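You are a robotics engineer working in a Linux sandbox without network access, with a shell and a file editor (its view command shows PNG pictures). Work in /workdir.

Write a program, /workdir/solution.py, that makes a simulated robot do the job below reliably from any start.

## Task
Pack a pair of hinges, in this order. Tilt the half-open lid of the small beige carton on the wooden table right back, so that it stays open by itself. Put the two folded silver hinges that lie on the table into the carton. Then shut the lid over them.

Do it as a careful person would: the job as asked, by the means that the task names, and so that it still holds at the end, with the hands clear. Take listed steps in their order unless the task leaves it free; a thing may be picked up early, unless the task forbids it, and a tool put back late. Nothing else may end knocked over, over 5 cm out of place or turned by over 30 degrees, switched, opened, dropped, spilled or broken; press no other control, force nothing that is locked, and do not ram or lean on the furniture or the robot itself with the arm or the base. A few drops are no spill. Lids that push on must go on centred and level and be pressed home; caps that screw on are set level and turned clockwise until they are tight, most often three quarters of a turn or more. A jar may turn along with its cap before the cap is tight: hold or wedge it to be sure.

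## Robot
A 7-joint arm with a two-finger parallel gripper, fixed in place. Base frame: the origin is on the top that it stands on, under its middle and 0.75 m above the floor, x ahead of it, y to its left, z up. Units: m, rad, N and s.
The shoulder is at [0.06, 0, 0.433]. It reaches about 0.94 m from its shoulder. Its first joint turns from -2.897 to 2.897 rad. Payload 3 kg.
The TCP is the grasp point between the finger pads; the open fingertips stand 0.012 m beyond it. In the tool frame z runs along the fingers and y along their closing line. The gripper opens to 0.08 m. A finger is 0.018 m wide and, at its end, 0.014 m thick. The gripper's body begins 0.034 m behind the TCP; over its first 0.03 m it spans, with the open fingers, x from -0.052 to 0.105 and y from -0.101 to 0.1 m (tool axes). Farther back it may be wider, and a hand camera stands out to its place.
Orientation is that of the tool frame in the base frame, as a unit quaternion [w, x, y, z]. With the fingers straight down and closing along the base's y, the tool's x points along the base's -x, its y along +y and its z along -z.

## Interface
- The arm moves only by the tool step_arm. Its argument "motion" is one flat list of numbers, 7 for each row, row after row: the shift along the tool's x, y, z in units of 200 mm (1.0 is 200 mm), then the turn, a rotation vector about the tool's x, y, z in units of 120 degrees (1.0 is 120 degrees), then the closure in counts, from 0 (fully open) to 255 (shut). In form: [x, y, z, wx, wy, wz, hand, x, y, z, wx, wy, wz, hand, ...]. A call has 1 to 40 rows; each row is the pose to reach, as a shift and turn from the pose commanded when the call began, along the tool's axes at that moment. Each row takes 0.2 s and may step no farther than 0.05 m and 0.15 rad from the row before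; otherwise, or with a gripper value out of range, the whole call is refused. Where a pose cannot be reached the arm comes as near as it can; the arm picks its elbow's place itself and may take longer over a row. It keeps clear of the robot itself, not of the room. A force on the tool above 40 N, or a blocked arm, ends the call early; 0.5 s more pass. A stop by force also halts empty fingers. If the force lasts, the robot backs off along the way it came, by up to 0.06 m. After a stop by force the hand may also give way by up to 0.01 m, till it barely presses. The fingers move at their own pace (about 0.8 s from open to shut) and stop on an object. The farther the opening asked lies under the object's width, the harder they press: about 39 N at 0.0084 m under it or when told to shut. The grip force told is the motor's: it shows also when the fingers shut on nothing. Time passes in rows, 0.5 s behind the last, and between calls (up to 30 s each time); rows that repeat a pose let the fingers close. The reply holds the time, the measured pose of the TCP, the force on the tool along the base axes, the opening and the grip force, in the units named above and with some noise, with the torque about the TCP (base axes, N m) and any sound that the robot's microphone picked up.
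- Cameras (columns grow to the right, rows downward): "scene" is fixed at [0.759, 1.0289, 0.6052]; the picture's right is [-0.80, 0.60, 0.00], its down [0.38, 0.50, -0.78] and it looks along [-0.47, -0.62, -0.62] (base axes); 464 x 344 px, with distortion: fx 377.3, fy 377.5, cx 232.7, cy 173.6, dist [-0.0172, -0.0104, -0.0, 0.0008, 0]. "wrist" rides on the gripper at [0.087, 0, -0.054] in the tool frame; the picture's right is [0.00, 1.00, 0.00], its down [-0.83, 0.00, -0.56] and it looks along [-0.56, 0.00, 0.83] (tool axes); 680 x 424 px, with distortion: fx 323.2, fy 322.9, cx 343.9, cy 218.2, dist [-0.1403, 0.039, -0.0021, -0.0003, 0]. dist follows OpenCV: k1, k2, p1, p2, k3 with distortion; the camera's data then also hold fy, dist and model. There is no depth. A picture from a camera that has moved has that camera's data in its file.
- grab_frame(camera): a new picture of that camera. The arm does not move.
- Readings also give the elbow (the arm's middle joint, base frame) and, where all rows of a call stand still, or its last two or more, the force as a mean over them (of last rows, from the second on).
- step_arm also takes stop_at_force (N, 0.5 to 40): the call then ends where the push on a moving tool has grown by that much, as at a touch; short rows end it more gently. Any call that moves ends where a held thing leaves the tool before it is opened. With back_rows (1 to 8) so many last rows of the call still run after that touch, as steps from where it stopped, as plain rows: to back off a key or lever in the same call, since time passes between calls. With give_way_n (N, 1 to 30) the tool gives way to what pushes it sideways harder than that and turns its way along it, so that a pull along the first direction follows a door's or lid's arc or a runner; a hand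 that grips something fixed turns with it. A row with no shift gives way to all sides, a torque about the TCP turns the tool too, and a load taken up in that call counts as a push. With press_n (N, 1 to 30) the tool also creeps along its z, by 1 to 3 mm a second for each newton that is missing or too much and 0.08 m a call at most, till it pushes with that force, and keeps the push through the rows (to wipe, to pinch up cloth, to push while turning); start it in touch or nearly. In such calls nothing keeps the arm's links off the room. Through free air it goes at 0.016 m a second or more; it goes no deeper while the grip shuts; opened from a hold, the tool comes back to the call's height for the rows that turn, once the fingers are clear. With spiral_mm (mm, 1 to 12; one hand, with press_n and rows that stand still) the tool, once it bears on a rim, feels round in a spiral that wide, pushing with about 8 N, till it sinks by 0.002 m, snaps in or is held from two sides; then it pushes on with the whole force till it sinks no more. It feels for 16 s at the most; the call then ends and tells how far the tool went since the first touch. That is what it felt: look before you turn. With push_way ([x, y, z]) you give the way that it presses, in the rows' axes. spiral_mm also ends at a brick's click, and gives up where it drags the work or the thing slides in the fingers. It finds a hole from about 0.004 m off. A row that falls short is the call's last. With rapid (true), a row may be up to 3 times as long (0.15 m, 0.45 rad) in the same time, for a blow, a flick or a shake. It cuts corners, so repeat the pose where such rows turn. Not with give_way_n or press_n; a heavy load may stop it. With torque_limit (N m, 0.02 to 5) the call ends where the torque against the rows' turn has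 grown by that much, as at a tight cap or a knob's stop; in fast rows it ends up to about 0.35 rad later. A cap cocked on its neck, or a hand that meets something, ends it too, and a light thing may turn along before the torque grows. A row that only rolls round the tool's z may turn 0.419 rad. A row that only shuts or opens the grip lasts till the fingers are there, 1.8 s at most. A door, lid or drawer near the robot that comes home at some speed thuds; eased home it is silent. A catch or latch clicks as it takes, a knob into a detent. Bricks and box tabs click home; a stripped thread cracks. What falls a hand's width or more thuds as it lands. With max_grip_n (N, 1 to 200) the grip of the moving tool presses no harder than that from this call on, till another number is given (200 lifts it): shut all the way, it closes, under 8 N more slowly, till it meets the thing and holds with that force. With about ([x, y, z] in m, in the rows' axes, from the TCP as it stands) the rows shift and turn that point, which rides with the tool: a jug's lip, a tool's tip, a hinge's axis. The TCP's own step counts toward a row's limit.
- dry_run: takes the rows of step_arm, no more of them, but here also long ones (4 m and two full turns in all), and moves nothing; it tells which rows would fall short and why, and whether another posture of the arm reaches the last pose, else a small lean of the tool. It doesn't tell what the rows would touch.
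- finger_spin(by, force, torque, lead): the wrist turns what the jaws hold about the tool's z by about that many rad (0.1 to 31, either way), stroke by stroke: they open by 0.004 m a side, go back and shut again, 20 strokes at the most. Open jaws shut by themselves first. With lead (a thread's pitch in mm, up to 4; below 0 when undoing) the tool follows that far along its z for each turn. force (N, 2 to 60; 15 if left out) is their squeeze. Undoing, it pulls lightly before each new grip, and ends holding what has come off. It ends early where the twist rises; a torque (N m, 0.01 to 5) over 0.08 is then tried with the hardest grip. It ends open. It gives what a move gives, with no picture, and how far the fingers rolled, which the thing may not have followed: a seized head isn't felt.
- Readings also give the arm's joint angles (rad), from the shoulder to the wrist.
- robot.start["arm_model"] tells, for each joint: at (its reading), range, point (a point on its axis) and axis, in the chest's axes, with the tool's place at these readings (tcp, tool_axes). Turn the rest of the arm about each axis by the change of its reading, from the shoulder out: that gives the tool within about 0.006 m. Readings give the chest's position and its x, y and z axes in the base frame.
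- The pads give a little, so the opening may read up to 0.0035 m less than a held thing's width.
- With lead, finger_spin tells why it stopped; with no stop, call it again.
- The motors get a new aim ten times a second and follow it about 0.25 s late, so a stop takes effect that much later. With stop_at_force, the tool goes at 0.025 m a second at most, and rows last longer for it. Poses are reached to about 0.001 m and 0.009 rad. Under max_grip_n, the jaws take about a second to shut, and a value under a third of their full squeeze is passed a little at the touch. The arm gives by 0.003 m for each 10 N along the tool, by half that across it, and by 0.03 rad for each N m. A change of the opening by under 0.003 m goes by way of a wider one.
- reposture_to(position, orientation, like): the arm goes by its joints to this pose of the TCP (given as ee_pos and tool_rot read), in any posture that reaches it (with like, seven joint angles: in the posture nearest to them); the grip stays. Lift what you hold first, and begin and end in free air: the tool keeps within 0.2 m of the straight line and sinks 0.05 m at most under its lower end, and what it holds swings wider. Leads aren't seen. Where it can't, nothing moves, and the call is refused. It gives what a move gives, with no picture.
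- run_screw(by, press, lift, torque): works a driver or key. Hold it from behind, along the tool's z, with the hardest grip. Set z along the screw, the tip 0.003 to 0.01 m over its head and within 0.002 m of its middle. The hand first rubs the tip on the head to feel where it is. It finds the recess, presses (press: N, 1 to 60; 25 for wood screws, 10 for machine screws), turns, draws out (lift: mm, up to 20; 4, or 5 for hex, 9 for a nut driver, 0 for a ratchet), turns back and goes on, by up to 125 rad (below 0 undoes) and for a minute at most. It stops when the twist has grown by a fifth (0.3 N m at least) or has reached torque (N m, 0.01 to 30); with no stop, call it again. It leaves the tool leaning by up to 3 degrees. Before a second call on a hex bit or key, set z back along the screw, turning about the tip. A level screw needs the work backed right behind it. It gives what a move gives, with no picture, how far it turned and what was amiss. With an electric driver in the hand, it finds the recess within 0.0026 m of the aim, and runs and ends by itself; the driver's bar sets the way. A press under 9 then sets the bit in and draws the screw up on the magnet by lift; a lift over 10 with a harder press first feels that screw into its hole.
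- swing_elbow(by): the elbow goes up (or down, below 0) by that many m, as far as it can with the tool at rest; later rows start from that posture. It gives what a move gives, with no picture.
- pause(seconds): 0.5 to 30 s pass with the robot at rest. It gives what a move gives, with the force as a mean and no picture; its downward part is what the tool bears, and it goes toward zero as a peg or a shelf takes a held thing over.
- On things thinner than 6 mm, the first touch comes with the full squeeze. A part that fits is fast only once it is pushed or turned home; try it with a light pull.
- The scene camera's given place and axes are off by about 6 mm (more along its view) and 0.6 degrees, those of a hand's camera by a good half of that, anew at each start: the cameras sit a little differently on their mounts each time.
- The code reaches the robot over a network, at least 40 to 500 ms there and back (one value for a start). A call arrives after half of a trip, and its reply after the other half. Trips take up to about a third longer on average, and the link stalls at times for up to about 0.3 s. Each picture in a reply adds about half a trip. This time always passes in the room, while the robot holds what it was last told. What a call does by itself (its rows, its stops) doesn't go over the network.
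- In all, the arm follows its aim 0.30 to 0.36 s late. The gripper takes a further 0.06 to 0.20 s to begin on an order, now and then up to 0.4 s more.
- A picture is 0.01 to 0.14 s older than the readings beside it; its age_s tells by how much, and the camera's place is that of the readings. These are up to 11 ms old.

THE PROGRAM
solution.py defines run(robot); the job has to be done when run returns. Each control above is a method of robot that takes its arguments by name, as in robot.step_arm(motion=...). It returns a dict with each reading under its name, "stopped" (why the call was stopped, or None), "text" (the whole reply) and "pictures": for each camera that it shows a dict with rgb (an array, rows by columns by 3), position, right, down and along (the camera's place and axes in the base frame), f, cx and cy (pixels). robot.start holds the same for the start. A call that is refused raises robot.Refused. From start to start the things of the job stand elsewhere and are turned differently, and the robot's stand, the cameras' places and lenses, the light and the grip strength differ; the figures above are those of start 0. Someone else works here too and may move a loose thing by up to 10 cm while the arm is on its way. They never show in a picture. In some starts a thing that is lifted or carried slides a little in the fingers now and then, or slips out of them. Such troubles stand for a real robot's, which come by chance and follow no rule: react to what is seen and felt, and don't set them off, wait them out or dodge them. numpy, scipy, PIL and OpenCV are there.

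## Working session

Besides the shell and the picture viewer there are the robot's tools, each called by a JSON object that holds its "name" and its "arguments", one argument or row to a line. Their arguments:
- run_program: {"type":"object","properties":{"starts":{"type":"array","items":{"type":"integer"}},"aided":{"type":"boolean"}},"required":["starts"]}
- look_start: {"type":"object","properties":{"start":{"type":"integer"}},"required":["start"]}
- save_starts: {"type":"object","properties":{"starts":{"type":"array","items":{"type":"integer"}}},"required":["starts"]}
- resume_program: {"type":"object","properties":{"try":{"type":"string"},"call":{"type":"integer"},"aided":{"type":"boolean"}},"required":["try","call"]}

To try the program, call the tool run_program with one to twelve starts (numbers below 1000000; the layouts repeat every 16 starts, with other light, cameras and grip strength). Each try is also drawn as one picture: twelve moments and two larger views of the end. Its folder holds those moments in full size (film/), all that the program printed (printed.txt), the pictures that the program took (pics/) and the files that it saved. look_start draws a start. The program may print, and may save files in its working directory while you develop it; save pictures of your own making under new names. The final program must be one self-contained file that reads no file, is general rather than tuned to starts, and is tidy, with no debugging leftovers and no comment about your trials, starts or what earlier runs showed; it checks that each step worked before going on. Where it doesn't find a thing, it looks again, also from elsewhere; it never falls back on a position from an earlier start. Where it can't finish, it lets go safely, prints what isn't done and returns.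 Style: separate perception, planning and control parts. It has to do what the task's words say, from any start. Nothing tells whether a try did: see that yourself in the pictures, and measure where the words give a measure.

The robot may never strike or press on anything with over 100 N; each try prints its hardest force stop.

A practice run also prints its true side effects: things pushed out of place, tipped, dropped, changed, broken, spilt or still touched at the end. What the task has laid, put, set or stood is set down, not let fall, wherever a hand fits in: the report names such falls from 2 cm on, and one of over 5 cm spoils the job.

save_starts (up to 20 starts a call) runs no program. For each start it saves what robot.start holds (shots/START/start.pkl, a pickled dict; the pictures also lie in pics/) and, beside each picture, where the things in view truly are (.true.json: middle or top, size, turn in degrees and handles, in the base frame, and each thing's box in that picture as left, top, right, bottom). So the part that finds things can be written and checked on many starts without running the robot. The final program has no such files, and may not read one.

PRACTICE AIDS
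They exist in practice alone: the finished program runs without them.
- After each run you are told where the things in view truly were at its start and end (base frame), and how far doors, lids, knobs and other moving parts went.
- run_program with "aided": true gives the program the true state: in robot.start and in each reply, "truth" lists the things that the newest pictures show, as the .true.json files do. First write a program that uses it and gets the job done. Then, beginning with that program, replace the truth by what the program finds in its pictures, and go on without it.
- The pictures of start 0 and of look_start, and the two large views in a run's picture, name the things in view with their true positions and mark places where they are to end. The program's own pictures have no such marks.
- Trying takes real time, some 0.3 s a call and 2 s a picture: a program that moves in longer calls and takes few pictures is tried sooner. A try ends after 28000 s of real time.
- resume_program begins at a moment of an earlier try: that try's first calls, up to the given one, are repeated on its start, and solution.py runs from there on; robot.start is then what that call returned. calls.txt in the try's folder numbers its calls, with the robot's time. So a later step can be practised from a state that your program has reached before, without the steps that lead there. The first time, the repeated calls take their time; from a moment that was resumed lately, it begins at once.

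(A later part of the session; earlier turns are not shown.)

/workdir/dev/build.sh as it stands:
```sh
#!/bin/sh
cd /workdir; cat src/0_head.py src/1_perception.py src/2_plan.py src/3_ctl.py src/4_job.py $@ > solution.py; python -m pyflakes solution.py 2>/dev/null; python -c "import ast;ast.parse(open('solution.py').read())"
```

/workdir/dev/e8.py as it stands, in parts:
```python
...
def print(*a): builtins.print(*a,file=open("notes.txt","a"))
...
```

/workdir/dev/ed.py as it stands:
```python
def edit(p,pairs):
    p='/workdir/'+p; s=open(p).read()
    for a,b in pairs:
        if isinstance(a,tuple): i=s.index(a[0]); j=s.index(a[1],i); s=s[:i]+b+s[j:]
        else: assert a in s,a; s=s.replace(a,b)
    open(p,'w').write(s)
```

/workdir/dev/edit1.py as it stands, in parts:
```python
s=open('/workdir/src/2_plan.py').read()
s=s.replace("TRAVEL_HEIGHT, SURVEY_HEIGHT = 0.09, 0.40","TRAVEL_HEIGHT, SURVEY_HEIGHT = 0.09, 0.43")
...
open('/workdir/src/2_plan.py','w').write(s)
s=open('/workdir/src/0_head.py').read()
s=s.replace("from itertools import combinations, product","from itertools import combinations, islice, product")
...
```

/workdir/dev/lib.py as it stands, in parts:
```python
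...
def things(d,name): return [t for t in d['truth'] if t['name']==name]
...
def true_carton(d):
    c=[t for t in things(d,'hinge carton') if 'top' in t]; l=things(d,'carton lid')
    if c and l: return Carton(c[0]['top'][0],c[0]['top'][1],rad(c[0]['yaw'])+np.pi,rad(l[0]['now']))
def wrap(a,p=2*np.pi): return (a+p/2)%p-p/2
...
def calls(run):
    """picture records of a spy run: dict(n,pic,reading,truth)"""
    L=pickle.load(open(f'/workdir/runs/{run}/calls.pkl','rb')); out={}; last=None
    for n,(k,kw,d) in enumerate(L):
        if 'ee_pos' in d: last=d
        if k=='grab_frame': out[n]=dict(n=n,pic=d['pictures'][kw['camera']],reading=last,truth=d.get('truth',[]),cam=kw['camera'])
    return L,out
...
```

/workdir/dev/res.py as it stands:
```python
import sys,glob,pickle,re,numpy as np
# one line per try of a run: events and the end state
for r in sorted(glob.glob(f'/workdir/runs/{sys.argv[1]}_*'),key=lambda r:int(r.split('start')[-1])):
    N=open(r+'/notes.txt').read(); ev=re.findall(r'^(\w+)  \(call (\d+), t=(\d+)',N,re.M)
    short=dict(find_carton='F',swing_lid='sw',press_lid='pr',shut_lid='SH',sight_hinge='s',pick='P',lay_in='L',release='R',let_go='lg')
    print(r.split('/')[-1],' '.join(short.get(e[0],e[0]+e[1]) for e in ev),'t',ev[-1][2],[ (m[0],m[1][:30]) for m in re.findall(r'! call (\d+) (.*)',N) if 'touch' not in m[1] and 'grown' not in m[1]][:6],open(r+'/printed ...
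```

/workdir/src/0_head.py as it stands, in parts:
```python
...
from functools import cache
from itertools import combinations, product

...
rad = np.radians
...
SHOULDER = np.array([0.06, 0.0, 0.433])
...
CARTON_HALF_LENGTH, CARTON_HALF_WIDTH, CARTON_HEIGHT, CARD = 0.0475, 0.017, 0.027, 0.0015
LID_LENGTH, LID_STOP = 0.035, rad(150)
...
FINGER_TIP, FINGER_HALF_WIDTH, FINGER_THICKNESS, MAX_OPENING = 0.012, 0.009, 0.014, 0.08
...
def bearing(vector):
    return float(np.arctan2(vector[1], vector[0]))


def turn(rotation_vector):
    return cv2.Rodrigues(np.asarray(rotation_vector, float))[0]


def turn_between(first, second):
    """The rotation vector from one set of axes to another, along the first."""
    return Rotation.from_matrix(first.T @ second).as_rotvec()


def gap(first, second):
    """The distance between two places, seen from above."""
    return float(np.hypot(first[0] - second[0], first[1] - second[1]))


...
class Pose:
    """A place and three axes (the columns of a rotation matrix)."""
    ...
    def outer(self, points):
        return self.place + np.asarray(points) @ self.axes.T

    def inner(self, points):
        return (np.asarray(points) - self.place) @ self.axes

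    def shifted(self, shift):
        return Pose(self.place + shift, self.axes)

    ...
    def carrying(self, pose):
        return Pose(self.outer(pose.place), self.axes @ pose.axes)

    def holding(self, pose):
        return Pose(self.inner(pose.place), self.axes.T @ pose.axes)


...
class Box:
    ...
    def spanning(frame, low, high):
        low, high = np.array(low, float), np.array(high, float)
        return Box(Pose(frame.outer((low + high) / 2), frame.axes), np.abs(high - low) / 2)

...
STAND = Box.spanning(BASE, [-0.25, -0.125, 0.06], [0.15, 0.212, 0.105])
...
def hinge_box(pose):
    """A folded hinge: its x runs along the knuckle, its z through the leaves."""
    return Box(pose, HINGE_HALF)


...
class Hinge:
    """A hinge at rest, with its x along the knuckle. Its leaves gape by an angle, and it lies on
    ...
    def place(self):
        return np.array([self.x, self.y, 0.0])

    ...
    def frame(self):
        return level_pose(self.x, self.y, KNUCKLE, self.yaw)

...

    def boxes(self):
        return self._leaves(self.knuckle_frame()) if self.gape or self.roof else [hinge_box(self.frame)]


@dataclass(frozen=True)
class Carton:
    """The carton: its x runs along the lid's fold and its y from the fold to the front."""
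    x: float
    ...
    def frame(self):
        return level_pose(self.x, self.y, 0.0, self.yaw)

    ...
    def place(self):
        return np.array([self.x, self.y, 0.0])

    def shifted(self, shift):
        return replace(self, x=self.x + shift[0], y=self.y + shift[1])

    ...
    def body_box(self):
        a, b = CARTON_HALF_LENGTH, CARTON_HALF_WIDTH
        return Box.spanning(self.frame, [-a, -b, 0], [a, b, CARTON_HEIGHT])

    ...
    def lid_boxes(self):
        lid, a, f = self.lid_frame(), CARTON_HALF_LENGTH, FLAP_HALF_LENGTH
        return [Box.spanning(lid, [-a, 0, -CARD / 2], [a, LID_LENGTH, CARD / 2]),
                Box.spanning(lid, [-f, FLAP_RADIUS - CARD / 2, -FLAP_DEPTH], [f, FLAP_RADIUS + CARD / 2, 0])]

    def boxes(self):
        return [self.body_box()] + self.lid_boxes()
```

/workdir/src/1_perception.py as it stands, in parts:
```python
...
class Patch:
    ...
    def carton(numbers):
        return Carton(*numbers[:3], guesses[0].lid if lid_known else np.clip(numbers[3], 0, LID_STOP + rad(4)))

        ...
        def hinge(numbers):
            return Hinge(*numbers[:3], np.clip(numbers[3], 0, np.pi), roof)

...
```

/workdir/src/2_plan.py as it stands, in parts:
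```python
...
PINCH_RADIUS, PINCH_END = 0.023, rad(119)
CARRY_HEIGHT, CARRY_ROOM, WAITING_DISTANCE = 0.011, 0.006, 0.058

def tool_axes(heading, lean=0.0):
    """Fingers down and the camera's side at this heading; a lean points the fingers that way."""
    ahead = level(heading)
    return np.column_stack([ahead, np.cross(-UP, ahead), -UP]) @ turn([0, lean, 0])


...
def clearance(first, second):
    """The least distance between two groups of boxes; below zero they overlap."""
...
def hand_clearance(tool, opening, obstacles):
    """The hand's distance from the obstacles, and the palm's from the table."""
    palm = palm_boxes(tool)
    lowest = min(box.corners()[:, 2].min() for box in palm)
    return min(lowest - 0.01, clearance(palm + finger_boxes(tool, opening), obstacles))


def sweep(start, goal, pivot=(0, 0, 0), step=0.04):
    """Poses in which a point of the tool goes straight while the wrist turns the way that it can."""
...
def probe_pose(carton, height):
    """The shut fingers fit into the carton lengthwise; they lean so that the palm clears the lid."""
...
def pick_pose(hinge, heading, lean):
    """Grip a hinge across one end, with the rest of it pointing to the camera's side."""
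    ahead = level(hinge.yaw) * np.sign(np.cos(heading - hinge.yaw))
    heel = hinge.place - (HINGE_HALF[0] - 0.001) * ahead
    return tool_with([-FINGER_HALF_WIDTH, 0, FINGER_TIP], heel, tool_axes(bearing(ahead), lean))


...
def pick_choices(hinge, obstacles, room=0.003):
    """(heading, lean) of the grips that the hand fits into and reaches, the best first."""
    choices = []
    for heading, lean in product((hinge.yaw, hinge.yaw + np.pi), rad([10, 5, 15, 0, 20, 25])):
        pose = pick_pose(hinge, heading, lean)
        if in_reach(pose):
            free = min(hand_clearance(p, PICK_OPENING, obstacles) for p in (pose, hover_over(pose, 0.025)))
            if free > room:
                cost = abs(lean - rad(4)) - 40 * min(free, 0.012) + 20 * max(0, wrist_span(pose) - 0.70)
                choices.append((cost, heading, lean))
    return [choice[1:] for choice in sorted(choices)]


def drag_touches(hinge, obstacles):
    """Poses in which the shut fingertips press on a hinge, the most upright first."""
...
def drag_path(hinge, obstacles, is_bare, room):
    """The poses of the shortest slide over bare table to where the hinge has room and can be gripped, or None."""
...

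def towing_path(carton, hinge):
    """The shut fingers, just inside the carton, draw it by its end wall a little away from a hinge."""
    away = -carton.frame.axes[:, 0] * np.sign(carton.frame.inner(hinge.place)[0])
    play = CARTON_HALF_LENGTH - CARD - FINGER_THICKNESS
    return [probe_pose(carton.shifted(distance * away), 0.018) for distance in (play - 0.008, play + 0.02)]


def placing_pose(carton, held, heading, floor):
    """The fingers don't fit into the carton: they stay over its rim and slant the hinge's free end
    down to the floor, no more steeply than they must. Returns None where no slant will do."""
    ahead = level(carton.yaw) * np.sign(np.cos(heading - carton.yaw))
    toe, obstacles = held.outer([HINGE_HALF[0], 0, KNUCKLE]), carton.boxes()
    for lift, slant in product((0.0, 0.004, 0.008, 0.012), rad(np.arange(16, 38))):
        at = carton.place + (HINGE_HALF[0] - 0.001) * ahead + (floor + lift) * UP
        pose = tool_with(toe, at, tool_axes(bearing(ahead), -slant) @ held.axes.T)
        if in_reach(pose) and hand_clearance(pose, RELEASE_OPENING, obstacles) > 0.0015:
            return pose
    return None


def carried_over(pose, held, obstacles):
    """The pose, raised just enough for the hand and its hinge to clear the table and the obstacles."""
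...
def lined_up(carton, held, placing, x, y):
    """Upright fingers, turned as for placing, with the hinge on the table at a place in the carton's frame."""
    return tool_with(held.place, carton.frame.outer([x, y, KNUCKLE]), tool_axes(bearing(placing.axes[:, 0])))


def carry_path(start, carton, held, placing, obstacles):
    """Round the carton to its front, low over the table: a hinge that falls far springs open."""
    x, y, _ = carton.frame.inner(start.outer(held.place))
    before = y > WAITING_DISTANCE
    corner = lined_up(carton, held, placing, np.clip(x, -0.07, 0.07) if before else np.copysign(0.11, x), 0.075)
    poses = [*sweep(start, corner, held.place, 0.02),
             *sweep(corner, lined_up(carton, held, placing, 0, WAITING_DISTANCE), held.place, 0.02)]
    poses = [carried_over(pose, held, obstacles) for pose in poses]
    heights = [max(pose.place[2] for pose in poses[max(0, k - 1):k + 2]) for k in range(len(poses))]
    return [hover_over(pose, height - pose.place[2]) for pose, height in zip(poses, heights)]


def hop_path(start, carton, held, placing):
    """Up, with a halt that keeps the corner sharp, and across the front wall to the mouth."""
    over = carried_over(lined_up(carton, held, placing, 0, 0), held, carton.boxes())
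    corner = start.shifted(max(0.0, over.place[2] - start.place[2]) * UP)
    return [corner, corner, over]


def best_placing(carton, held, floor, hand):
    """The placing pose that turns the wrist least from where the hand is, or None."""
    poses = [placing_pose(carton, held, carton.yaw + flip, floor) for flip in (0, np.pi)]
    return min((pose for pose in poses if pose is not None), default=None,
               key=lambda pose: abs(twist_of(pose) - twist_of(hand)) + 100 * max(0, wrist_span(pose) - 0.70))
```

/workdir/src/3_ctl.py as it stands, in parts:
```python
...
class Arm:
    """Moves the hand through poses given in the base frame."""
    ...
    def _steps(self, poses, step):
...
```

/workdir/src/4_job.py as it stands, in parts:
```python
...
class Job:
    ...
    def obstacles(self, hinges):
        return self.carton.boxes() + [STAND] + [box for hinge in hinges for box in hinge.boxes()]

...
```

```bash
cd /workdir && python - <<'E'
exec(open('dev/ed.py').read())
edit('src/0_head.py',[('''    def boxes(self):
        return [self.body_box()] + self.lid_boxes()''','''    def boxes(self):
        return [self.body_box()] + self.lid_boxes()

    def overhang(self):
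        """The room under the open lid, out of which nothing can be lifted."""
        a, b = CARTON_HALF_LENGTH, CARTON_HALF_WIDTH
        return Box.spanning(self.frame, [-a, -b + LID_LENGTH * np.cos(self.lid), 0], [a, -b, CARTON_HEIGHT + 0.008])'''),
('from itertools import combinations, product','from itertools import combinations, pairwise, product')])
edit('src/2_plan.py',[(('''    before = y > WAITING_DISTANCE''','''    heights = [max('''),'''    side = np.copysign(max(abs(x), 0.11), x)
    corners = [(np.clip(x, -0.07, 0.07), 0.075)] if y > 0.04 else [(np.copysign(0.11, x), 0.075)]
    corners = [(side, y)] + corners if y <= 0.04 and side != x else corners
    stops = [start] + [lined_up(carton, held, placing, *corner) for corner in corners + [(0, WAITING_DISTANCE)]]
    poses = [carried_over(pose, held, obstacles) for leg in pairwise(stops) for pose in sweep(*leg, held.place, 0.02)]
'''),
('''    choices = []
    for heading, lean in product((hinge.yaw''','''    choices = []
    if clearance(hinge.boxes(), obstacles) < 0.001:
        return choices
    for heading, lean in product((hinge.yaw''')])
edit('src/4_job.py',[("return self.carton.boxes() + [STAND] +","return self.carton.boxes() + [self.carton.overhang(), STAND] +")])
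edit('src/2_plan.py',[('''    side = np.copysign(max(abs(x), 0.11), x)
    corners = [(np.clip(x, -0.07, 0.07), 0.075)] if y > 0.04 else [(np.copysign(0.11, x), 0.075)]
    corners = [(side, y)] + corners if y <= 0.04 and side != x else corners
''','''    side = np.copysign(0.11, x)
    if y > 0.04:
        corners = [(np.clip(x, -0.07, 0.07), 0.075)]
    else:
        corners = [(side, 0.075)] if abs(x) > 0.11 else [(side, y), (side, 0.075)]
''')])
E
python --version
cat > dev/t32.py <<'E'
exec(open('/workdir/dev/lib.py').read())
rng=np.random.default_rng(int(sys.argv[1])); t0=time.time(); stat=dict(n=0,drag=0,nodrag=0,noplace=0,bad=0)
for k in range(int(sys.argv[2])):
    if rng.random()<0.8: r=rng.uniform(.44,.72); c=Carton(.389+(r-.46)*.707,.318+(r-.46)*.707,rad(45+rng.normal()*3),LID_STOP)
    else: c=Carton(.55+rng.normal()*.05,-.05+rng.normal()*.03,rad(rng.normal()*3),LID_STOP)
    while True:
        p=c.frame.outer([rng.normal()*.09,rng.uniform(-.1,.12),0]); h=Hinge(p[0],p[1],rng.uniform(0,np.pi))
        if clearance(h.boxes(),[c.body_box()])>0.004 and .2<gap(p,SHOULDER)<.85: break
    ob=c.boxes()+[c.overhang(),STAND]; stat['n']+=1; tag=f'{k} r{gap(c.place,SHOULDER):.2f} {(c.frame.inner(h.place)[:2]*1000).round()} {np.degrees(wrap(h.yaw-c.yaw,np.pi)):.0f}'
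    ch=pick_choices(h,ob)
    if not ch:
        stat['drag']+=1; path=drag_path(h,ob,lambda b:True,0.005)
        if path is None: stat['nodrag']+=1; print(tag,'NO DRAG',len(drag_touches(h,ob))); continue
        e=path[-1].carrying(path[0].holding(h.frame)); h=Hinge(*e.place[:2],bearing(e.axes[:,0])); ch=pick_choices(h,ob)
    pose=pick_pose(h,*ch[0]); along=h.yaw if np.cos(h.yaw-ch[0][0])>0 else h.yaw+np.pi
    held=pose.holding(Pose(h.frame.place,tool_axes(along))); pl=best_placing(c,held,0.0025+0.0052*rng.integers(2),pose)
    if pl is None: stat['noplace']+=1; print(tag,'NO PLACE lean',np.degrees(ch[0][1])); continue
    path=carry_path(pose,c,held,pl,ob); hop=hop_path(path[-1],c,held,pl)
    a=Arm.__new__(Arm); a.aim=pose; S=[pose]+a._steps(path,0.04); a.aim=path[-1]; S+=[path[-1]]*2+a._steps(hop,0.02)+[hop[-1]]*2
    def mix(p,q,s): return Pose(p.place+s*(q.place-p.place),p.axes@turn(s*turn_between(p.axes,q.axes)))
    F=[mix(p,q,s) for p,q in zip(S,S[1:]) for s in (0,.25,.5,.75)]; G=[F[0]]
    for f in F: G.append(mix(G[-1],f,0.35))
    cl=[min(clearance([hinge_box(g.carrying(held))],c.boxes()),hand_clearance(g,.021,c.boxes())) for g in G]
    top=max(g.outer(held.place)[2] for g in path)
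    if min(cl)<0.002: stat['bad']+=1; print(tag,'CLOSE %.1f at %d/%d'%(min(cl)*1000,np.argmin(cl),len(cl)),(c.frame.inner(G[np.argmin(cl)].outer(held.place))*1000).round())
    stat['high']=stat.get('high',0)+(top>0.045)
print(stat,time.time()-t0)
E
(python dev/t32.py 1 120 > /tmp/a.txt &  python dev/t32.py 2 120 > /tmp/b.txt; wait); cat /tmp/a.txt /tmp/b.txt
```

```text
Python 3.13.15
29 r0.46 [  9. -42.] 10 NO DRAG 0
86 r0.72 [ 93. -31.] 88 NO DRAG 0
{'n': 120, 'drag': 31, 'nodrag': 2, 'noplace': 0, 'bad': 0, 'high': np.int64(2)} 409.1499242782593
6 r0.44 [-21. -52.] 15 NO DRAG 0
73 r0.51 [-19. -55.] -15 NO DRAG 0
89 r0.59 [-34. -54.] -4 NO DRAG 0
92 r0.55 [ 12. -49.] -6 NO DRAG 0
{'n': 120, 'drag': 28, 'nodrag': 4, 'noplace': 0, 'bad': 0, 'high': np.int64(2)} 556.8670272827148
```

```bash
cd /workdir && python - <<'E'
exec(open('dev/ed.py').read())
edit('src/2_plan.py',[(('def towing_path(','def placing_pose('),'''def towing_path(carton, hinge):
    """The shut fingers, just inside the carton, draw it by one wall a little away from a hinge."""
    local, half = carton.frame.inner(hinge.place)[:2], np.array([CARTON_HALF_LENGTH, CARTON_HALF_WIDTH])
    axis = np.argmax(np.abs(local) - half)
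    away = -carton.frame.axes[:, axis] * np.sign(local[axis])
    play = half[axis] - CARD - (FINGER_THICKNESS, FINGER_HALF_WIDTH)[axis]
    return [probe_pose(carton.shifted(distance * away), 0.018) for distance in (max(0.0, play - 0.008), play + TOW)]


'''),('CARRY_HEIGHT, CARRY_ROOM, WAITING_DISTANCE = 0.011, 0.006, 0.058','CARRY_HEIGHT, CARRY_ROOM, WAITING_DISTANCE, TOW = 0.011, 0.006, 0.058, 0.025')])
E
dev/build.sh dev/spy.py
```

```text
(no output)
```

{"name": "run_program", "arguments": {
  "starts": [21,17,20,23,24,27,29,30,31],
  "aided": true
}}

```text
start 21: the program ran to its end; ended at 230 s after 104 calls; force stops 0; side effects: none; picture: runs/023_start21/film.png
truly, at the start (base frame, m): carton lid middle [0.431, 0.347, 0.045], turned to 65.0 degrees (shut 0.0, open 150.0); butt hinge middle [0.475, 0.491, 0.003], turned -125.0 degrees; hinge carton top [0.424, 0.354, 0.001], turned -135.0 degrees; butt hinge middle [0.488, 0.308, 0.003], turned -36.0 degrees; twin electrodes middle [0.561, 0.005, 0.135], slid to -0.0 (shut 0.0, open 0.031); bench welder main switch middle [0.479, -0.149, 0.106], turned to 0.0 degrees (shut 0.0, open 90.0); welding shuttle middle [0.507, 0.002, 0.028], slid to 0.0 (shut 0.0, open 0.105); bench welder weld button middle [0.474, -0.247, 0.211], slid to -0.0 (shut 0.0, open 0.005); bench welder heat dial middle [0.43, -0.197, 0.106], turned to 0.0 degrees (shut -50.0, open 50.0); bench welder counter reset button middle [0.384, -0.247, 0.107], slid to -0.0 (shut 0.0, open 0.003); steel flap blank middle [0.318, -0.141, 0.001], turned -114.0 degrees; hinge leaf middle [0.486, 0.309, 0.005], turned to 180.0 degrees (shut 180.0, open 0.0); hinge carton middle [0.424, 0.354, 0.014], turned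 -135.0 degrees
truly, at the end (base frame, m): carton lid middle [0.419, 0.36, 0.027], turned to -0.0 degrees (shut 0.0, open 150.0); hinge carton top [0.421, 0.358, 0.001], turned -135.0 degrees; hinge carton middle [0.421, 0.358, 0.014], turned -135.0 degrees; twin electrodes middle [0.561, 0.005, 0.135], slid to -0.0 (shut 0.0, open 0.031); welding shuttle middle [0.507, 0.002, 0.028], slid to 0.0 (shut 0.0, open 0.105)
truly, parts that move: carton lid turns from 0 (shut) to 150 (open) degrees: 65 at the start, -0 to 150 on the way, -0 at the end; twin electrodes slides from 0 (shut) to 31 (open) mm: -0 at the start, -0 to -0 on the way, -0 at the end; bench welder main switch turns from 0 (shut) to 90 (open) degrees: 0 at the start, 0 to 0 on the way, 0 at the end; welding shuttle slides from 0 (shut) to 105 (open) mm: 0 at the start, 0 to 0 on the way, 0 at the end; bench welder weld button slides from 0 (shut) to 5 (open) mm: -0 at the start, -0 to -0 on the way, -0 at the end; bench welder heat dial turns from -50 (shut) to 50 (open) degrees: 0 at the start, 0 to 0 on the way, 0 at the end; bench welder counter reset button slides from 0 (shut) to 3 (open) mm: -0 at the start, -0 to -0 on the way, -0 at the end; hinge leaf turns from 180 (shut) to 0 (open) degrees: 180 at the start, 180 to 180 on the way, 180 at the end
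Both hinges are in the carton and its lid is shut.

start 17: the program ran to its end; ended at 205 s after 92 calls; force stops 0; side effects: none; picture: runs/023_start17/film.png
truly, at the start (base frame, m): carton lid middle [0.395, 0.312, 0.045], turned to 65.0 degrees (shut 0.0, open 150.0); butt hinge middle [0.561, 0.489, 0.003], turned 66.0 degrees; hinge carton top [0.389, 0.318, 0.001], turned -135.0 degrees; butt hinge middle [0.27, 0.301, 0.003], turned 125.0 degrees; twin electrodes middle [0.525, -0.03, 0.135], slid to -0.0 (shut 0.0, open 0.031); welding shuttle middle [0.472, -0.033, 0.028], slid to 0.0 (shut 0.0, open 0.105); bench welder main switch middle [0.443, -0.184, 0.106], turned to 0.0 degrees (shut 0.0, open 90.0); bench welder heat dial middle [0.395, -0.232, 0.106], turned to 0.0 degrees (shut -50.0, open 50.0); bench welder weld button middle [0.438, -0.283, 0.211], slid to -0.0 (shut 0.0, open 0.005); steel flap blank middle [0.283, -0.177, 0.001], turned -114.0 degrees; hinge carton middle [0.389, 0.318, 0.014], turned -135.0 degrees; hinge leaf middle [0.271, 0.299, 0.005], turned to 180.0 degrees (shut 180.0, open 0.0)
truly, at the end (base frame, m): carton lid middle [0.384, 0.326, 0.027], turned to -0.0 degrees (shut 0.0, open 150.0); hinge carton top [0.386, 0.324, 0.001], turned -135.0 degrees; hinge carton middle [0.386, 0.324, 0.014], turned -135.0 degrees; twin electrodes middle [0.525, -0.03, 0.135], slid to -0.0 (shut 0.0, open 0.031); welding shuttle middle [0.472, -0.033, 0.028], slid to 0.0 (shut 0.0, open 0.105)
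truly, parts that move: carton lid turns from 0 (shut) to 150 (open) degrees: 65 at the start, -0 to 150 on the way, -0 at the end; twin electrodes slides from 0 (shut) to 31 (open) mm: -0 at the start, -0 to -0 on the way, -0 at the end; welding shuttle slides from 0 (shut) to 105 (open) mm: 0 at the start, 0 to 0 on the way, 0 at the end; bench welder main switch turns from 0 (shut) to 90 (open) degrees: 0 at the start, 0 to 0 on the way, 0 at the end; bench welder heat dial turns from -50 (shut) to 50 (open) degrees: 0 at the start, 0 to 0 on the way, 0 at the end; bench welder weld button slides from 0 (shut) to 5 (open) mm: -0 at the start, -0 to -0 on the way, -0 at the end; hinge leaf turns from 180 (shut) to 0 (open) degrees: 180 at the start, 179.9 to 180 on the way, 179.9 at the end; hinge leaf turns from 180 (shut) to 0 (open) degrees: 180 at the start, 180 to 180 on the way, 180 at the end
Both hinges are in the carton and its lid is shut.

start 20: the program ran to its end; ended at 232 s after 96 calls; force stops 0; side effects: none; picture: runs/023_start20/film.png
truly, at the start (base frame, m): carton lid middle [0.431, 0.347, 0.045], turned to 65.0 degrees (shut 0.0, open 150.0); butt hinge middle [0.506, 0.396, 0.003], turned -115.0 degrees; hinge carton top [0.424, 0.354, 0.001], turned -135.0 degrees; butt hinge middle [0.281, 0.111, 0.003], turned 45.0 degrees; hinge carton middle [0.424, 0.354, 0.014], turned -135.0 degrees; hinge leaf middle [0.507, 0.397, 0.005], turned to 180.0 degrees (shut 180.0, open 0.0); hinge leaf middle [0.279, 0.11, 0.005], turned to 180.0 degrees (shut 180.0, open 0.0)
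truly, at the end (base frame, m): carton lid middle [0.419, 0.359, 0.027], turned to -0.0 degrees (shut 0.0, open 150.0); hinge carton top [0.421, 0.357, 0.001], turned -134.0 degrees; hinge carton middle [0.421, 0.357, 0.014], turned -134.0 degrees; twin electrodes middle [0.561, 0.005, 0.135], slid to -0.0 (shut 0.0, open 0.031); welding shuttle middle [0.507, 0.002, 0.028], slid to 0.0 (shut 0.0, open 0.105)
truly, parts that move: carton lid turns from 0 (shut) to 150 (open) degrees: 65 at the start, -0 to 150 on the way, -0 at the end; hinge leaf turns from 180 (shut) to 0 (open) degrees: 180 at the start, 180 to 180 on the way, 180 at the end; hinge leaf turns from 180 (shut) to 0 (open) degrees: 180 at the start, 180 to 180 on the way, 180 at the end; twin electrodes slides from 0 (shut) to 31 (open) mm: -0 at the start, -0 to -0 on the way, -0 at the end; welding shuttle slides from 0 (shut) to 105 (open) mm: 0 at the start, 0 to 0 on the way, 0 at the end; hinge leaf turns from 180 (shut) to 0 (open) degrees: 180 at the start, 180 to 180 on the way, 180 at the end; hinge leaf turns from 180 (shut) to 0 (open) degrees: 180 at the start, 180 to 180 on the way, 180 at the end; hinge leaf turns from 180 (shut) to 0 (open) degrees: 180 at the start, 180 to 180 on the way, 180 at the end
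Both hinges are in the carton and its lid is shut.

start 23: the program ran to its end; ended at 190 s after 89 calls; force stops 0; side effects: none; picture: runs/023_start23/film.png
truly, at the start (base frame, m): carton lid middle [0.431, 0.347, 0.045], turned to 65.0 degrees (shut 0.0, open 150.0); butt hinge middle [0.364, 0.392, 0.003], turned 32.0 degrees; hinge carton top [0.424, 0.354, 0.001], turned -135.0 degrees; butt hinge middle [0.191, 0.277, 0.003], turned 35.0 degrees; hinge leaf middle [0.19, 0.276, 0.005], turned to 180.0 degrees (shut 180.0, open 0.0); hinge leaf middle [0.363, 0.392, 0.005], turned to 180.0 degrees (shut 180.0, open 0.0); hinge carton middle [0.424, 0.354, 0.014], turned -135.0 degrees
truly, at the end (base frame, m): carton lid middle [0.418, 0.36, 0.027], turned to -0.0 degrees (shut 0.0, open 150.0); hinge carton top [0.42, 0.359, 0.001], turned -135.0 degrees; hinge carton middle [0.42, 0.359, 0.014], turned -135.0 degrees; twin electrodes middle [0.561, 0.005, 0.135], slid to -0.0 (shut 0.0, open 0.031); welding shuttle middle [0.507, 0.002, 0.028], slid to 0.0 (shut 0.0, open 0.105)
truly, parts that move: carton lid turns from 0 (shut) to 150 (open) degrees: 65 at the start, -0 to 150 on the way, -0 at the end; hinge leaf turns from 180 (shut) to 0 (open) degrees: 180 at the start, 180 to 180 on the way, 180 at the end; hinge leaf turns from 180 (shut) to 0 (open) degrees: 180 at the start, 180 to 180 on the way, 180 at the end; twin electrodes slides from 0 (shut) to 31 (open) mm: -0 at the start, -0 to -0 on the way, -0 at the end; welding shuttle slides from 0 (shut) to 105 (open) mm: 0 at the start, 0 to 0 on the way, 0 at the end; hinge leaf turns from 180 (shut) to 0 (open) degrees: 179 at the start, 179 to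 179 on the way, 179 at the end; hinge leaf turns from 180 (shut) to 0 (open) degrees: 179 at the start, 179 to 179 on the way, 179 at the end; hinge leaf turns from 180 (shut) to 0 (open) degrees: 179 at the start, 179 to 179 on the way, 179 at the end
Both hinges are in the carton and its lid is shut.

start 24: the program ran to its end; ended at 214 s after 98 calls; force stops 0; side effects: none; picture: runs/023_start24/film.png
truly, at the start (base frame, m): carton lid middle [0.466, 0.383, 0.045], turned to 65.0 degrees (shut 0.0, open 150.0); butt hinge middle [0.588, 0.647, 0.003], turned 132.0 degrees; hinge carton top [0.46, 0.389, 0.001], turned -135.0 degrees; butt hinge middle [0.293, 0.221, 0.003], turned 99.0 degrees; twin electrodes middle [0.596, 0.04, 0.135], slid to -0.0 (shut 0.0, open 0.031); welding shuttle middle [0.543, 0.037, 0.028], slid to 0.0 (shut 0.0, open 0.105); bench welder main switch middle [0.514, -0.114, 0.106], turned to 0.0 degrees (shut 0.0, open 90.0); bench welder heat dial middle [0.466, -0.162, 0.106], turned to 0.0 degrees (shut -50.0, open 50.0); hinge leaf middle [0.293, 0.219, 0.005], turned to 180.0 degrees (shut 180.0, open 0.0); bench welder counter reset button middle [0.419, -0.211, 0.107], slid to -0.0 (shut 0.0, open 0.003); hinge carton middle [0.46, 0.389, 0.014], turned -135.0 degrees; steel flap blank middle [0.354, -0.106, 0.001], turned -114.0 degrees
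truly, at the end (base frame, m): carton lid middle [0.452, 0.395, 0.027], turned to -0.0 degrees (shut 0.0, open 150.0); hinge carton top [0.454, 0.393, 0.001], turned -136.0 degrees; hinge carton middle [0.454, 0.393, 0.014], turned -136.0 degrees; twin electrodes middle [0.596, 0.04, 0.135], slid to -0.0 (shut 0.0, open 0.031); welding shuttle middle [0.543, 0.037, 0.028], slid to 0.0 (shut 0.0, open 0.105)
truly, parts that move: carton lid turns from 0 (shut) to 150 (open) degrees: 65 at the start, -0 to 150 on the way, -0 at the end; twin electrodes slides from 0 (shut) to 31 (open) mm: -0 at the start, -0 to -0 on the way, -0 at the end; welding shuttle slides from 0 (shut) to 105 (open) mm: 0 at the start, 0 to 0 on the way, 0 at the end; bench welder main switch turns from 0 (shut) to 90 (open) degrees: 0 at the start, 0 to 0 on the way, 0 at the end; bench welder heat dial turns from -50 (shut) to 50 (open) degrees: 0 at the start, 0 to 0 on the way, 0 at the end; hinge leaf turns from 180 (shut) to 0 (open) degrees: 180 at the start, 180 to 180 on the way, 180 at the end; bench welder counter reset button slides from 0 (shut) to 3 (open) mm: -0 at the start, -0 to -0 on the way, -0 at the end; hinge leaf turns from 180 (shut) to 0 (open) degrees: 180 at the start, 180 to 180 on the way, 180 at the end
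Both hinges are in the carton and its lid is shut.

start 27: the program ran to its end; ended at 226 s after 93 calls; force stops 0; side effects: none; picture: runs/023_start27/film.png
truly, at the start (base frame, m): carton lid middle [0.431, 0.347, 0.045], turned to 65.0 degrees (shut 0.0, open 150.0); butt hinge middle [0.657, 0.472, 0.003], turned -47.0 degrees; hinge carton top [0.424, 0.354, 0.001], turned -135.0 degrees; butt hinge middle [0.371, 0.418, 0.003], turned 177.0 degrees; twin electrodes middle [0.561, 0.005, 0.135], slid to -0.0 (shut 0.0, open 0.031); hinge carton middle [0.424, 0.354, 0.014], turned -135.0 degrees; welding shuttle middle [0.507, 0.002, 0.028], slid to 0.0 (shut 0.0, open 0.105); hinge leaf middle [0.373, 0.417, 0.005], turned to 180.0 degrees (shut 180.0, open 0.0); bench welder main switch middle [0.479, -0.149, 0.106], turned to 0.0 degrees (shut 0.0, open 90.0); hinge leaf middle [0.656, 0.473, 0.005], turned to 180.0 degrees (shut 180.0, open 0.0)
truly, at the end (base frame, m): carton lid middle [0.418, 0.361, 0.027], turned to -0.0 degrees (shut 0.0, open 150.0); hinge carton top [0.42, 0.359, 0.001], turned -135.0 degrees; hinge carton middle [0.42, 0.359, 0.014], turned -135.0 degrees; welding shuttle middle [0.507, 0.002, 0.028], slid to 0.0 (shut 0.0, open 0.105)
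truly, parts that move: carton lid turns from 0 (shut) to 150 (open) degrees: 65 at the start, -0 to 150 on the way, -0 at the end; twin electrodes slides from 0 (shut) to 31 (open) mm: -0 at the start, -0 to -0 on the way, -0 at the end; welding shuttle slides from 0 (shut) to 105 (open) mm: 0 at the start, 0 to 0 on the way, 0 at the end; hinge leaf turns from 180 (shut) to 0 (open) degrees: 180 at the start, 180 to 180 on the way, 180 at the end; bench welder main switch turns from 0 (shut) to 90 (open) degrees: 0 at the start, 0 to 0 on the way, 0 at the end; hinge leaf turns from 180 (shut) to 0 (open) degrees: 180 at the start, 180 to 180 on the way, 180 at the end; hinge leaf turns from 180 (shut) to 0 (open) degrees: 180 at the start, 180 to 180 on the way, 180 at the end; hinge leaf turns from 180 (shut) to 0 (open) degrees: 179.9 at the start, 179.9 to 179.9 on the way, 179.9 at the end
Both hinges are in the carton and its lid is shut.

start 29: the program ran to its end; ended at 205 s after 95 calls; force stops 0; side effects: none; picture: runs/023_start29/film.png
truly, at the start (base frame, m): carton lid middle [0.431, 0.347, 0.045], turned to 65.0 degrees (shut 0.0, open 150.0); butt hinge middle [0.602, 0.493, 0.003], turned -2.0 degrees; hinge carton top [0.424, 0.354, 0.001], turned -135.0 degrees; butt hinge middle [0.375, 0.407, 0.003], turned 109.0 degrees; hinge carton middle [0.424, 0.354, 0.014], turned -135.0 degrees; hinge leaf middle [0.376, 0.406, 0.005], turned to 180.0 degrees (shut 180.0, open 0.0); twin electrodes middle [0.561, 0.005, 0.135], slid to -0.0 (shut 0.0, open 0.031)
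truly, at the end (base frame, m): carton lid middle [0.421, 0.36, 0.027], turned to -0.0 degrees (shut 0.0, open 150.0); hinge carton top [0.423, 0.358, 0.001], turned -135.0 degrees; hinge carton middle [0.423, 0.358, 0.014], turned -135.0 degrees; twin electrodes middle [0.561, 0.005, 0.135], slid to -0.0 (shut 0.0, open 0.031); welding shuttle middle [0.507, 0.002, 0.028], slid to 0.0 (shut 0.0, open 0.105)
truly, parts that move: carton lid turns from 0 (shut) to 150 (open) degrees: 65 at the start, -0 to 150 on the way, -0 at the end; hinge leaf turns from 180 (shut) to 0 (open) degrees: 180 at the start, 180 to 180 on the way, 180 at the end; twin electrodes slides from 0 (shut) to 31 (open) mm: -0 at the start, -0 to -0 on the way, -0 at the end; hinge leaf turns from 180 (shut) to 0 (open) degrees: 180 at the start, 180 to 180 on the way, 180 at the end; hinge leaf turns from 180 (shut) to 0 (open) degrees: 180 at the start, 180 to 180 on the way, 180 at the end; welding shuttle slides from 0 (shut) to 105 (open) mm: 0 at the start, 0 to 0 on the way, 0 at the end; hinge leaf turns from 180 (shut) to 0 (open) degrees: 180 at the start, 180 to 180 on the way, 180 at the end; hinge leaf turns from 180 (shut) to 0 (open) degrees: 180 at the start, 180 to 180 on the way, 180 at the end
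Both hinges are in the carton and its lid is shut.

start 30: the program ran to its end; ended at 203 s after 95 calls; force stops 0; side effects: none; picture: runs/023_start30/film.png
truly, at the start (base frame, m): carton lid middle [0.395, 0.312, 0.045], turned to 65.0 degrees (shut 0.0, open 150.0); butt hinge middle [0.474, 0.501, 0.003], turned 9.0 degrees; hinge carton top [0.389, 0.318, 0.001], turned -135.0 degrees; butt hinge middle [0.335, 0.179, 0.003], turned -145.0 degrees; twin electrodes middle [0.525, -0.03, 0.135], slid to -0.0 (shut 0.0, open 0.031); welding shuttle middle [0.472, -0.033, 0.028], slid to 0.0 (shut 0.0, open 0.105); bench welder main switch middle [0.443, -0.184, 0.106], turned to 0.0 degrees (shut 0.0, open 90.0); hinge leaf middle [0.336, 0.18, 0.005], turned to 180.0 degrees (shut 180.0, open 0.0); bench welder heat dial middle [0.395, -0.232, 0.106], turned to 0.0 degrees (shut -50.0, open 50.0); bench welder weld button middle [0.438, -0.283, 0.211], slid to -0.0 (shut 0.0, open 0.005); hinge carton middle [0.389, 0.318, 0.014], turned -135.0 degrees; steel flap blank middle [0.283, -0.177, 0.001], turned -114.0 degrees; bench welder counter reset button middle [0.348, -0.282, 0.107], slid to -0.0 (shut 0.0, open 0.003); steel flap blank middle [0.19, -0.223, 0.001], turned -148.0 degrees
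truly, at the end (base frame, m): carton lid middle [0.383, 0.324, 0.027], turned to -0.0 degrees (shut 0.0, open 150.0); hinge carton top [0.384, 0.323, 0.001], turned -135.0 degrees; hinge carton middle [0.384, 0.323, 0.014], turned -135.0 degrees; welding shuttle middle [0.472, -0.033, 0.028], slid to 0.0 (shut 0.0, open 0.105)
truly, parts that move: carton lid turns from 0 (shut) to 150 (open) degrees: 65 at the start, -0 to 150 on the way, -0 at the end; twin electrodes slides from 0 (shut) to 31 (open) mm: -0 at the start, -0 to -0 on the way, -0 at the end; welding shuttle slides from 0 (shut) to 105 (open) mm: 0 at the start, 0 to 0 on the way, 0 at the end; bench welder main switch turns from 0 (shut) to 90 (open) degrees: 0 at the start, 0 to 0 on the way, 0 at the end; hinge leaf turns from 180 (shut) to 0 (open) degrees: 180 at the start, 180 to 180 on the way, 180 at the end; bench welder heat dial turns from -50 (shut) to 50 (open) degrees: 0 at the start, 0 to 0 on the way, 0 at the end; bench welder weld button slides from 0 (shut) to 5 (open) mm: -0 at the start, -0 to -0 on the way, -0 at the end; bench welder counter reset button slides from 0 (shut) to 3 (open) mm: -0 at the start, -0 to -0 on the way, -0 at the end
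Both hinges are in the carton and its lid is shut.

start 31: the program ran to its end; ended at 206 s after 91 calls; force stops 0; side effects: none; picture: runs/023_start31/film.png
truly, at the start (base frame, m): carton lid middle [0.55, -0.059, 0.045], turned to 65.0 degrees (shut 0.0, open 150.0); butt hinge middle [0.809, 0.026, 0.003], turned 161.0 degrees; hinge carton top [0.55, -0.05, 0.001], turned 180.0 degrees; butt hinge middle [0.272, -0.017, 0.003], turned 76.0 degrees; twin electrodes middle [0.4, -0.393, 0.135], slid to -0.0 (shut 0.0, open 0.031); welding shuttle middle [0.36, -0.357, 0.028], slid to 0.0 (shut 0.0, open 0.105); hinge carton middle [0.55, -0.05, 0.014], turned 180.0 degrees; bench welder main switch middle [0.233, -0.444, 0.106], turned to 0.0 degrees (shut 0.0, open 90.0); hinge leaf middle [0.272, -0.019, 0.005], turned to 180.0 degrees (shut 180.0, open 0.0); bench welder heat dial middle [0.165, -0.444, 0.106], turned to 0.0 degrees (shut -50.0, open 50.0); bench welder weld button middle [0.16, -0.51, 0.211], slid to -0.0 (shut 0.0, open 0.005)
truly, at the end (base frame, m): carton lid middle [0.552, -0.042, 0.027], turned to -0.0 degrees (shut 0.0, open 150.0); hinge carton top [0.552, -0.045, 0.001], turned 179.0 degrees; hinge carton middle [0.552, -0.045, 0.014], turned 179.0 degrees; twin electrodes middle [0.4, -0.393, 0.135], slid to -0.0 (shut 0.0, open 0.031); welding shuttle middle [0.36, -0.357, 0.028], slid to 0.0 (shut 0.0, open 0.105)
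truly, parts that move: carton lid turns from 0 (shut) to 150 (open) degrees: 65 at the start, -0 to 150 on the way, -0 at the end; twin electrodes slides from 0 (shut) to 31 (open) mm: -0 at the start, -0 to -0 on the way, -0 at the end; welding shuttle slides from 0 (shut) to 105 (open) mm: 0 at the start, 0 to 0 on the way, 0 at the end; bench welder main switch turns from 0 (shut) to 90 (open) degrees: 0 at the start, 0 to 0 on the way, 0 at the end; hinge leaf turns from 180 (shut) to 0 (open) degrees: 180 at the start, 180 to 180 on the way, 180 at the end; bench welder heat dial turns from -50 (shut) to 50 (open) degrees: 0 at the start, 0 to 0 on the way, 0 at the end; bench welder weld button slides from 0 (shut) to 5 (open) mm: -0 at the start, -0 to -0 on the way, -0 at the end; hinge leaf turns from 180 (shut) to 0 (open) degrees: 180 at the start, 180 to 180 on the way, 180 at the end
Both hinges are in the carton and its lid is shut.
```

```bash
cd /workdir && sed -i "s/if 'touch' not in m\[1\] and 'grown' not in m\[1\]/if 'changed by' not in m[1]/; s/m\[1\]\[:30\]/m[1][:60]/" dev/res.py && python dev/res.py 023; cat > dev/inside.py <<'E'
exec(open('/workdir/dev/lib.py').read())
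for r in sorted(glob.glob(f'/workdir/runs/{sys.argv[1]}_*'),key=lambda r:int(r.split('start')[-1])):
    L,P=calls(r.split('/')[-1]); best=None
    for n,d in P.items():
        c=true_carton(d)
        if c and c.lid>2.4 and things(d,'butt hinge'): best=(n,[(c.frame.inner(t['centre'])*1000).round().tolist()+[t['tilt']] for t in things(d,'butt hinge')])
    print(r.split('/')[-1],best)
E
python dev/inside.py 022; python dev/inside.py 023; cat dev/inhand.py
```

```text
023_start17 F sw pr s P L R s P L R SH SH lg t 200 [] OK 
023_start20 F sw pr s P L R s P L R SH SH lg t 226 [('62', 'reposture_to [1.096, 0.504, -0.309, 2.117, -0.6, 0.482, -1.3')] OK 
023_start21 F sw pr s P L R s drag60 s P L R SH SH lg t 227 [] OK 
023_start23 F sw pr s P L R s P L R SH SH lg t 186 [] OK 
023_start24 F sw pr s P L R s P L R SH SH lg t 209 [] OK 
023_start27 F sw pr s P L R s P L R SH SH lg t 219 [] OK 
023_start29 F sw pr s P L R s P L R SH SH lg t 200 [] OK 
023_start30 F sw pr s P L R s P L R SH SH lg t 197 [] OK 
023_start31 F sw pr s P L R s P L R SH SH lg t 201 [] OK 
022_start16 (84, [[-1.0, 1.0, 9.0, 0], [3.0, 0.0, 4.0, 0]])
022_start18 (84, [[5.0, 1.0, 4.0, 0], [-3.0, -1.0, 9.0, 0]])
022_start19 (85, [[1.0, 1.0, 9.0, 0], [0.0, 0.0, 4.0, 0]])
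022_start21 (88, [[2.0, 1.0, 4.0, 0], [33.0, -89.0, 3.0, 0]])
022_start22 (92, [[3.0, 1.0, 4.0, 0], [-4.0, 1.0, 9.0, 0]])
022_start25 (87, [[2.0, -1.0, 4.0, 0], [-8.0, 3.0, 9.0, 0]])
022_start26 (83, [[1.0, 1.0, 4.0, 0], [-2.0, -2.0, 9.0, 0]])
022_start28 (81, [[-2.0, 0.0, 4.0, 0], [-2.0, 2.0, 9.0, 0]])
023_start17 (83, [[1.0, 2.0, 4.0, 0], [3.0, 3.0, 9.0, 0]])
023_start20 (87, [[-3.0, 0.0, 9.0, 0], [-3.0, 3.0, 4.0, 0]])
023_start21 (95, [[2.0, 1.0, 4.0, 0], [-1.0, -0.0, 9.0, 0]])
023_start23 (77, [[-1.0, 4.0, 9.0, 0], [-3.0, -1.0, 4.0, 0]])
023_start24 (87, [[1.0, 0.0, 9.0, 0], [4.0, 0.0, 4.0, 0]])
023_start27 (82, [[-2.0, 1.0, 4.0, 0], [-1.0, 3.0, 9.0, 0]])
023_start29 (85, [[1.0, 1.0, 4.0, 0], [1.0, 0.0, 9.0, 0]])
023_start30 (85, [[1.0, 1.0, 9.0, 0], [-1.0, 3.0, 4.0, 0]])
023_start31 (80, [[-2.0, -0.0, 4.0, 0], [-5.0, -0.0, 9.0, 0]])
exec(open('/workdir/dev/lib.py').read())
for f in sorted(sum((glob.glob(f'runs/{a}*/calls.pkl') for a in sys.argv[1:]),[])):
    run=f.split('/')[1]
    L,P=calls(run); first=None; line=''
    for n,(k,kw,d) in enumerate(L):
        if k=='step_arm':
            if 'left the tool' in (d['stopped'] or ''): line+=' SLIP t+%.0f'%(d['time']-t0)
            if not 0.017<d['gripper_width']<0.025 or kw['motion'][-1]<250:
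                if first is not None: print(line)
                first=None
        if n in P and P[n]['cam']=='wrist':
            r=P[n]['reading']; T=tool_of(r)
            if 0.017<r['gripper_width']<0.025 and r['gripper_force']>10 and things(P[n],'butt hinge'):
                h=min(things(P[n],'butt hinge'),key=lambda t:np.linalg.norm(T.outer([.028,0,.016])-t['centre'])); l=min(things(P[n],'hinge leaf'),key=lambda t:np.linalg.norm(T.outer([.028,0,.016])-t['centre']),default=None)
                c=T.inner(h['centre'])*1000
                if first is None: first=c; t0=r['time']; line='%s %d lean %.0f:'%(run,n,np.degrees(np.arcsin(T.axes[2,0])))
                else: line+=' | t+%.0f dx %.0f dz %.0f leaf %s'%(r['time']-t0,(c-first)[0],(c-first)[2],l and round(l['now']))
```

```bash
cd /workdir && python dev/inhand.py 022 023 | cut -c1-150
```

```text
022_start16 46 lean 5: | t+4 dx 0 dz 0 leaf 180 | t+10 dx 0 dz 1 leaf 180
022_start16 69 lean 20: | t+5 dx -0 dz 1 leaf 180 | t+11 dx -0 dz 0 leaf 180
022_start18 48 lean 5: | t+4 dx 0 dz -0 leaf 180 | t+11 dx -0 dz -0 leaf 180
022_start18 69 lean 5: | t+5 dx -0 dz 0 leaf 180 | t+11 dx 1 dz 1 leaf 180
022_start19 48 lean 5: | t+4 dx -1 dz 1 leaf 180 | t+11 dx 0 dz 2 leaf 176
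022_start19 70 lean 5: | t+6 dx -0 dz 2 leaf 177 | t+13 dx 0 dz 2 leaf 177
022_start21 56 lean 5: | t+6 dx -0 dz 3 leaf 176 | t+12 dx -0 dz 3 leaf 176
022_start21 88 lean 20: | t+5 dx -0 dz 0 leaf 180 | t+12 dx -1 dz 2 leaf 178 | t+18 dx -0 dz 2 leaf 178 | t+25 dx -1 dz 1 leaf 178
022_start22 47 lean 15: | t+6 dx 0 dz 1 leaf 180 | t+12 dx 1 dz 1 leaf 180
022_start22 77 lean 10: | t+6 dx 0 dz 0 leaf 180 | t+12 dx -0 dz 0 leaf 180
022_start25 52 lean 20: | t+6 dx 1 dz 1 leaf 180 | t+13 dx 1 dz 1 leaf 180
022_start25 72 lean 5: | t+6 dx -0 dz 1 leaf 180 | t+14 dx 0 dz 0 leaf 180
022_start26 49 lean 5: | t+4 dx -1 dz 0 leaf 180 | t+12 dx -0 dz 1 leaf 180
022_start26 68 lean 5: | t+6 dx -0 dz 0 leaf 180 | t+13 dx -0 dz 0 leaf 180
022_start28 46 lean 5: | t+8 dx 1 dz 1 leaf 180 | t+15 dx 0 dz 1 leaf 180
022_start28 66 lean 5: | t+4 dx -1 dz 0 leaf 180 | t+10 dx -0 dz 1 leaf 180
023_start17 47 lean 5: | t+5 dx 0 dz 1 leaf 180 | t+10 dx 0 dz 0 leaf 180
023_start17 68 lean 5: | t+3 dx 0 dz 0 leaf 180 | t+8 dx 0 dz 0 leaf 180
023_start20 49 lean 5: | t+7 dx -1 dz 0 leaf 180 | t+13 dx 0 dz 1 leaf 180
023_start20 72 lean 20: | t+7 dx -1 dz 1 leaf 180 | t+14 dx -0 dz 0 leaf 180
023_start21 48 lean 5: | t+5 dx -1 dz -0 leaf 180 | t+11 dx 0 dz 0 leaf 180
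023_start21 80 lean 20: | t+6 dx -0 dz 0 leaf 180 | t+12 dx -0 dz -0 leaf 180
023_start23 45 lean 15: | t+6 dx -1 dz 1 leaf 179 | t+12 dx -1 dz 1 leaf 179
023_start23 64 lean 5: | t+4 dx -0 dz 0 leaf 180 | t+10 dx 0 dz 0 leaf 180
023_start24 49 lean 5: | t+5 dx -0 dz 0 leaf 180 | t+11 dx 0 dz -0 leaf 180
023_start24 72 lean 20: | t+5 dx 0 dz 1 leaf 180 | t+11 dx -0 dz 1 leaf 180
023_start27 48 lean 5: | t+6 dx 1 dz 1 leaf 180 | t+12 dx 0 dz 1 leaf 180
023_start27 67 lean 5: | t+4 dx 0 dz 1 leaf 180 | t+10 dx -1 dz 0 leaf 180
023_start29 49 lean -0: | t+5 dx -0 dz 1 leaf 180 | t+10 dx 0 dz 0 leaf 180
023_start29 70 lean 5: | t+3 dx 0 dz 1 leaf 178 | t+8 dx -0 dz 2 leaf 178
023_start30 49 lean 5: | t+8 dx -0 dz 0 leaf 180 | t+13 dx -0 dz 2 leaf 177
023_start30 70 lean 5: | t+4 dx 1 dz 1 leaf 178 | t+10 dx 0 dz 4 leaf 177
023_start31 44 lean 5: | t+6 dx -0 dz 0 leaf 180 | t+11 dx -0 dz 0 leaf 180
023_start31 65 lean 5: | t+5 dx 0 dz 1 leaf 180 | t+12 dx -0 dz 1 leaf 180
```

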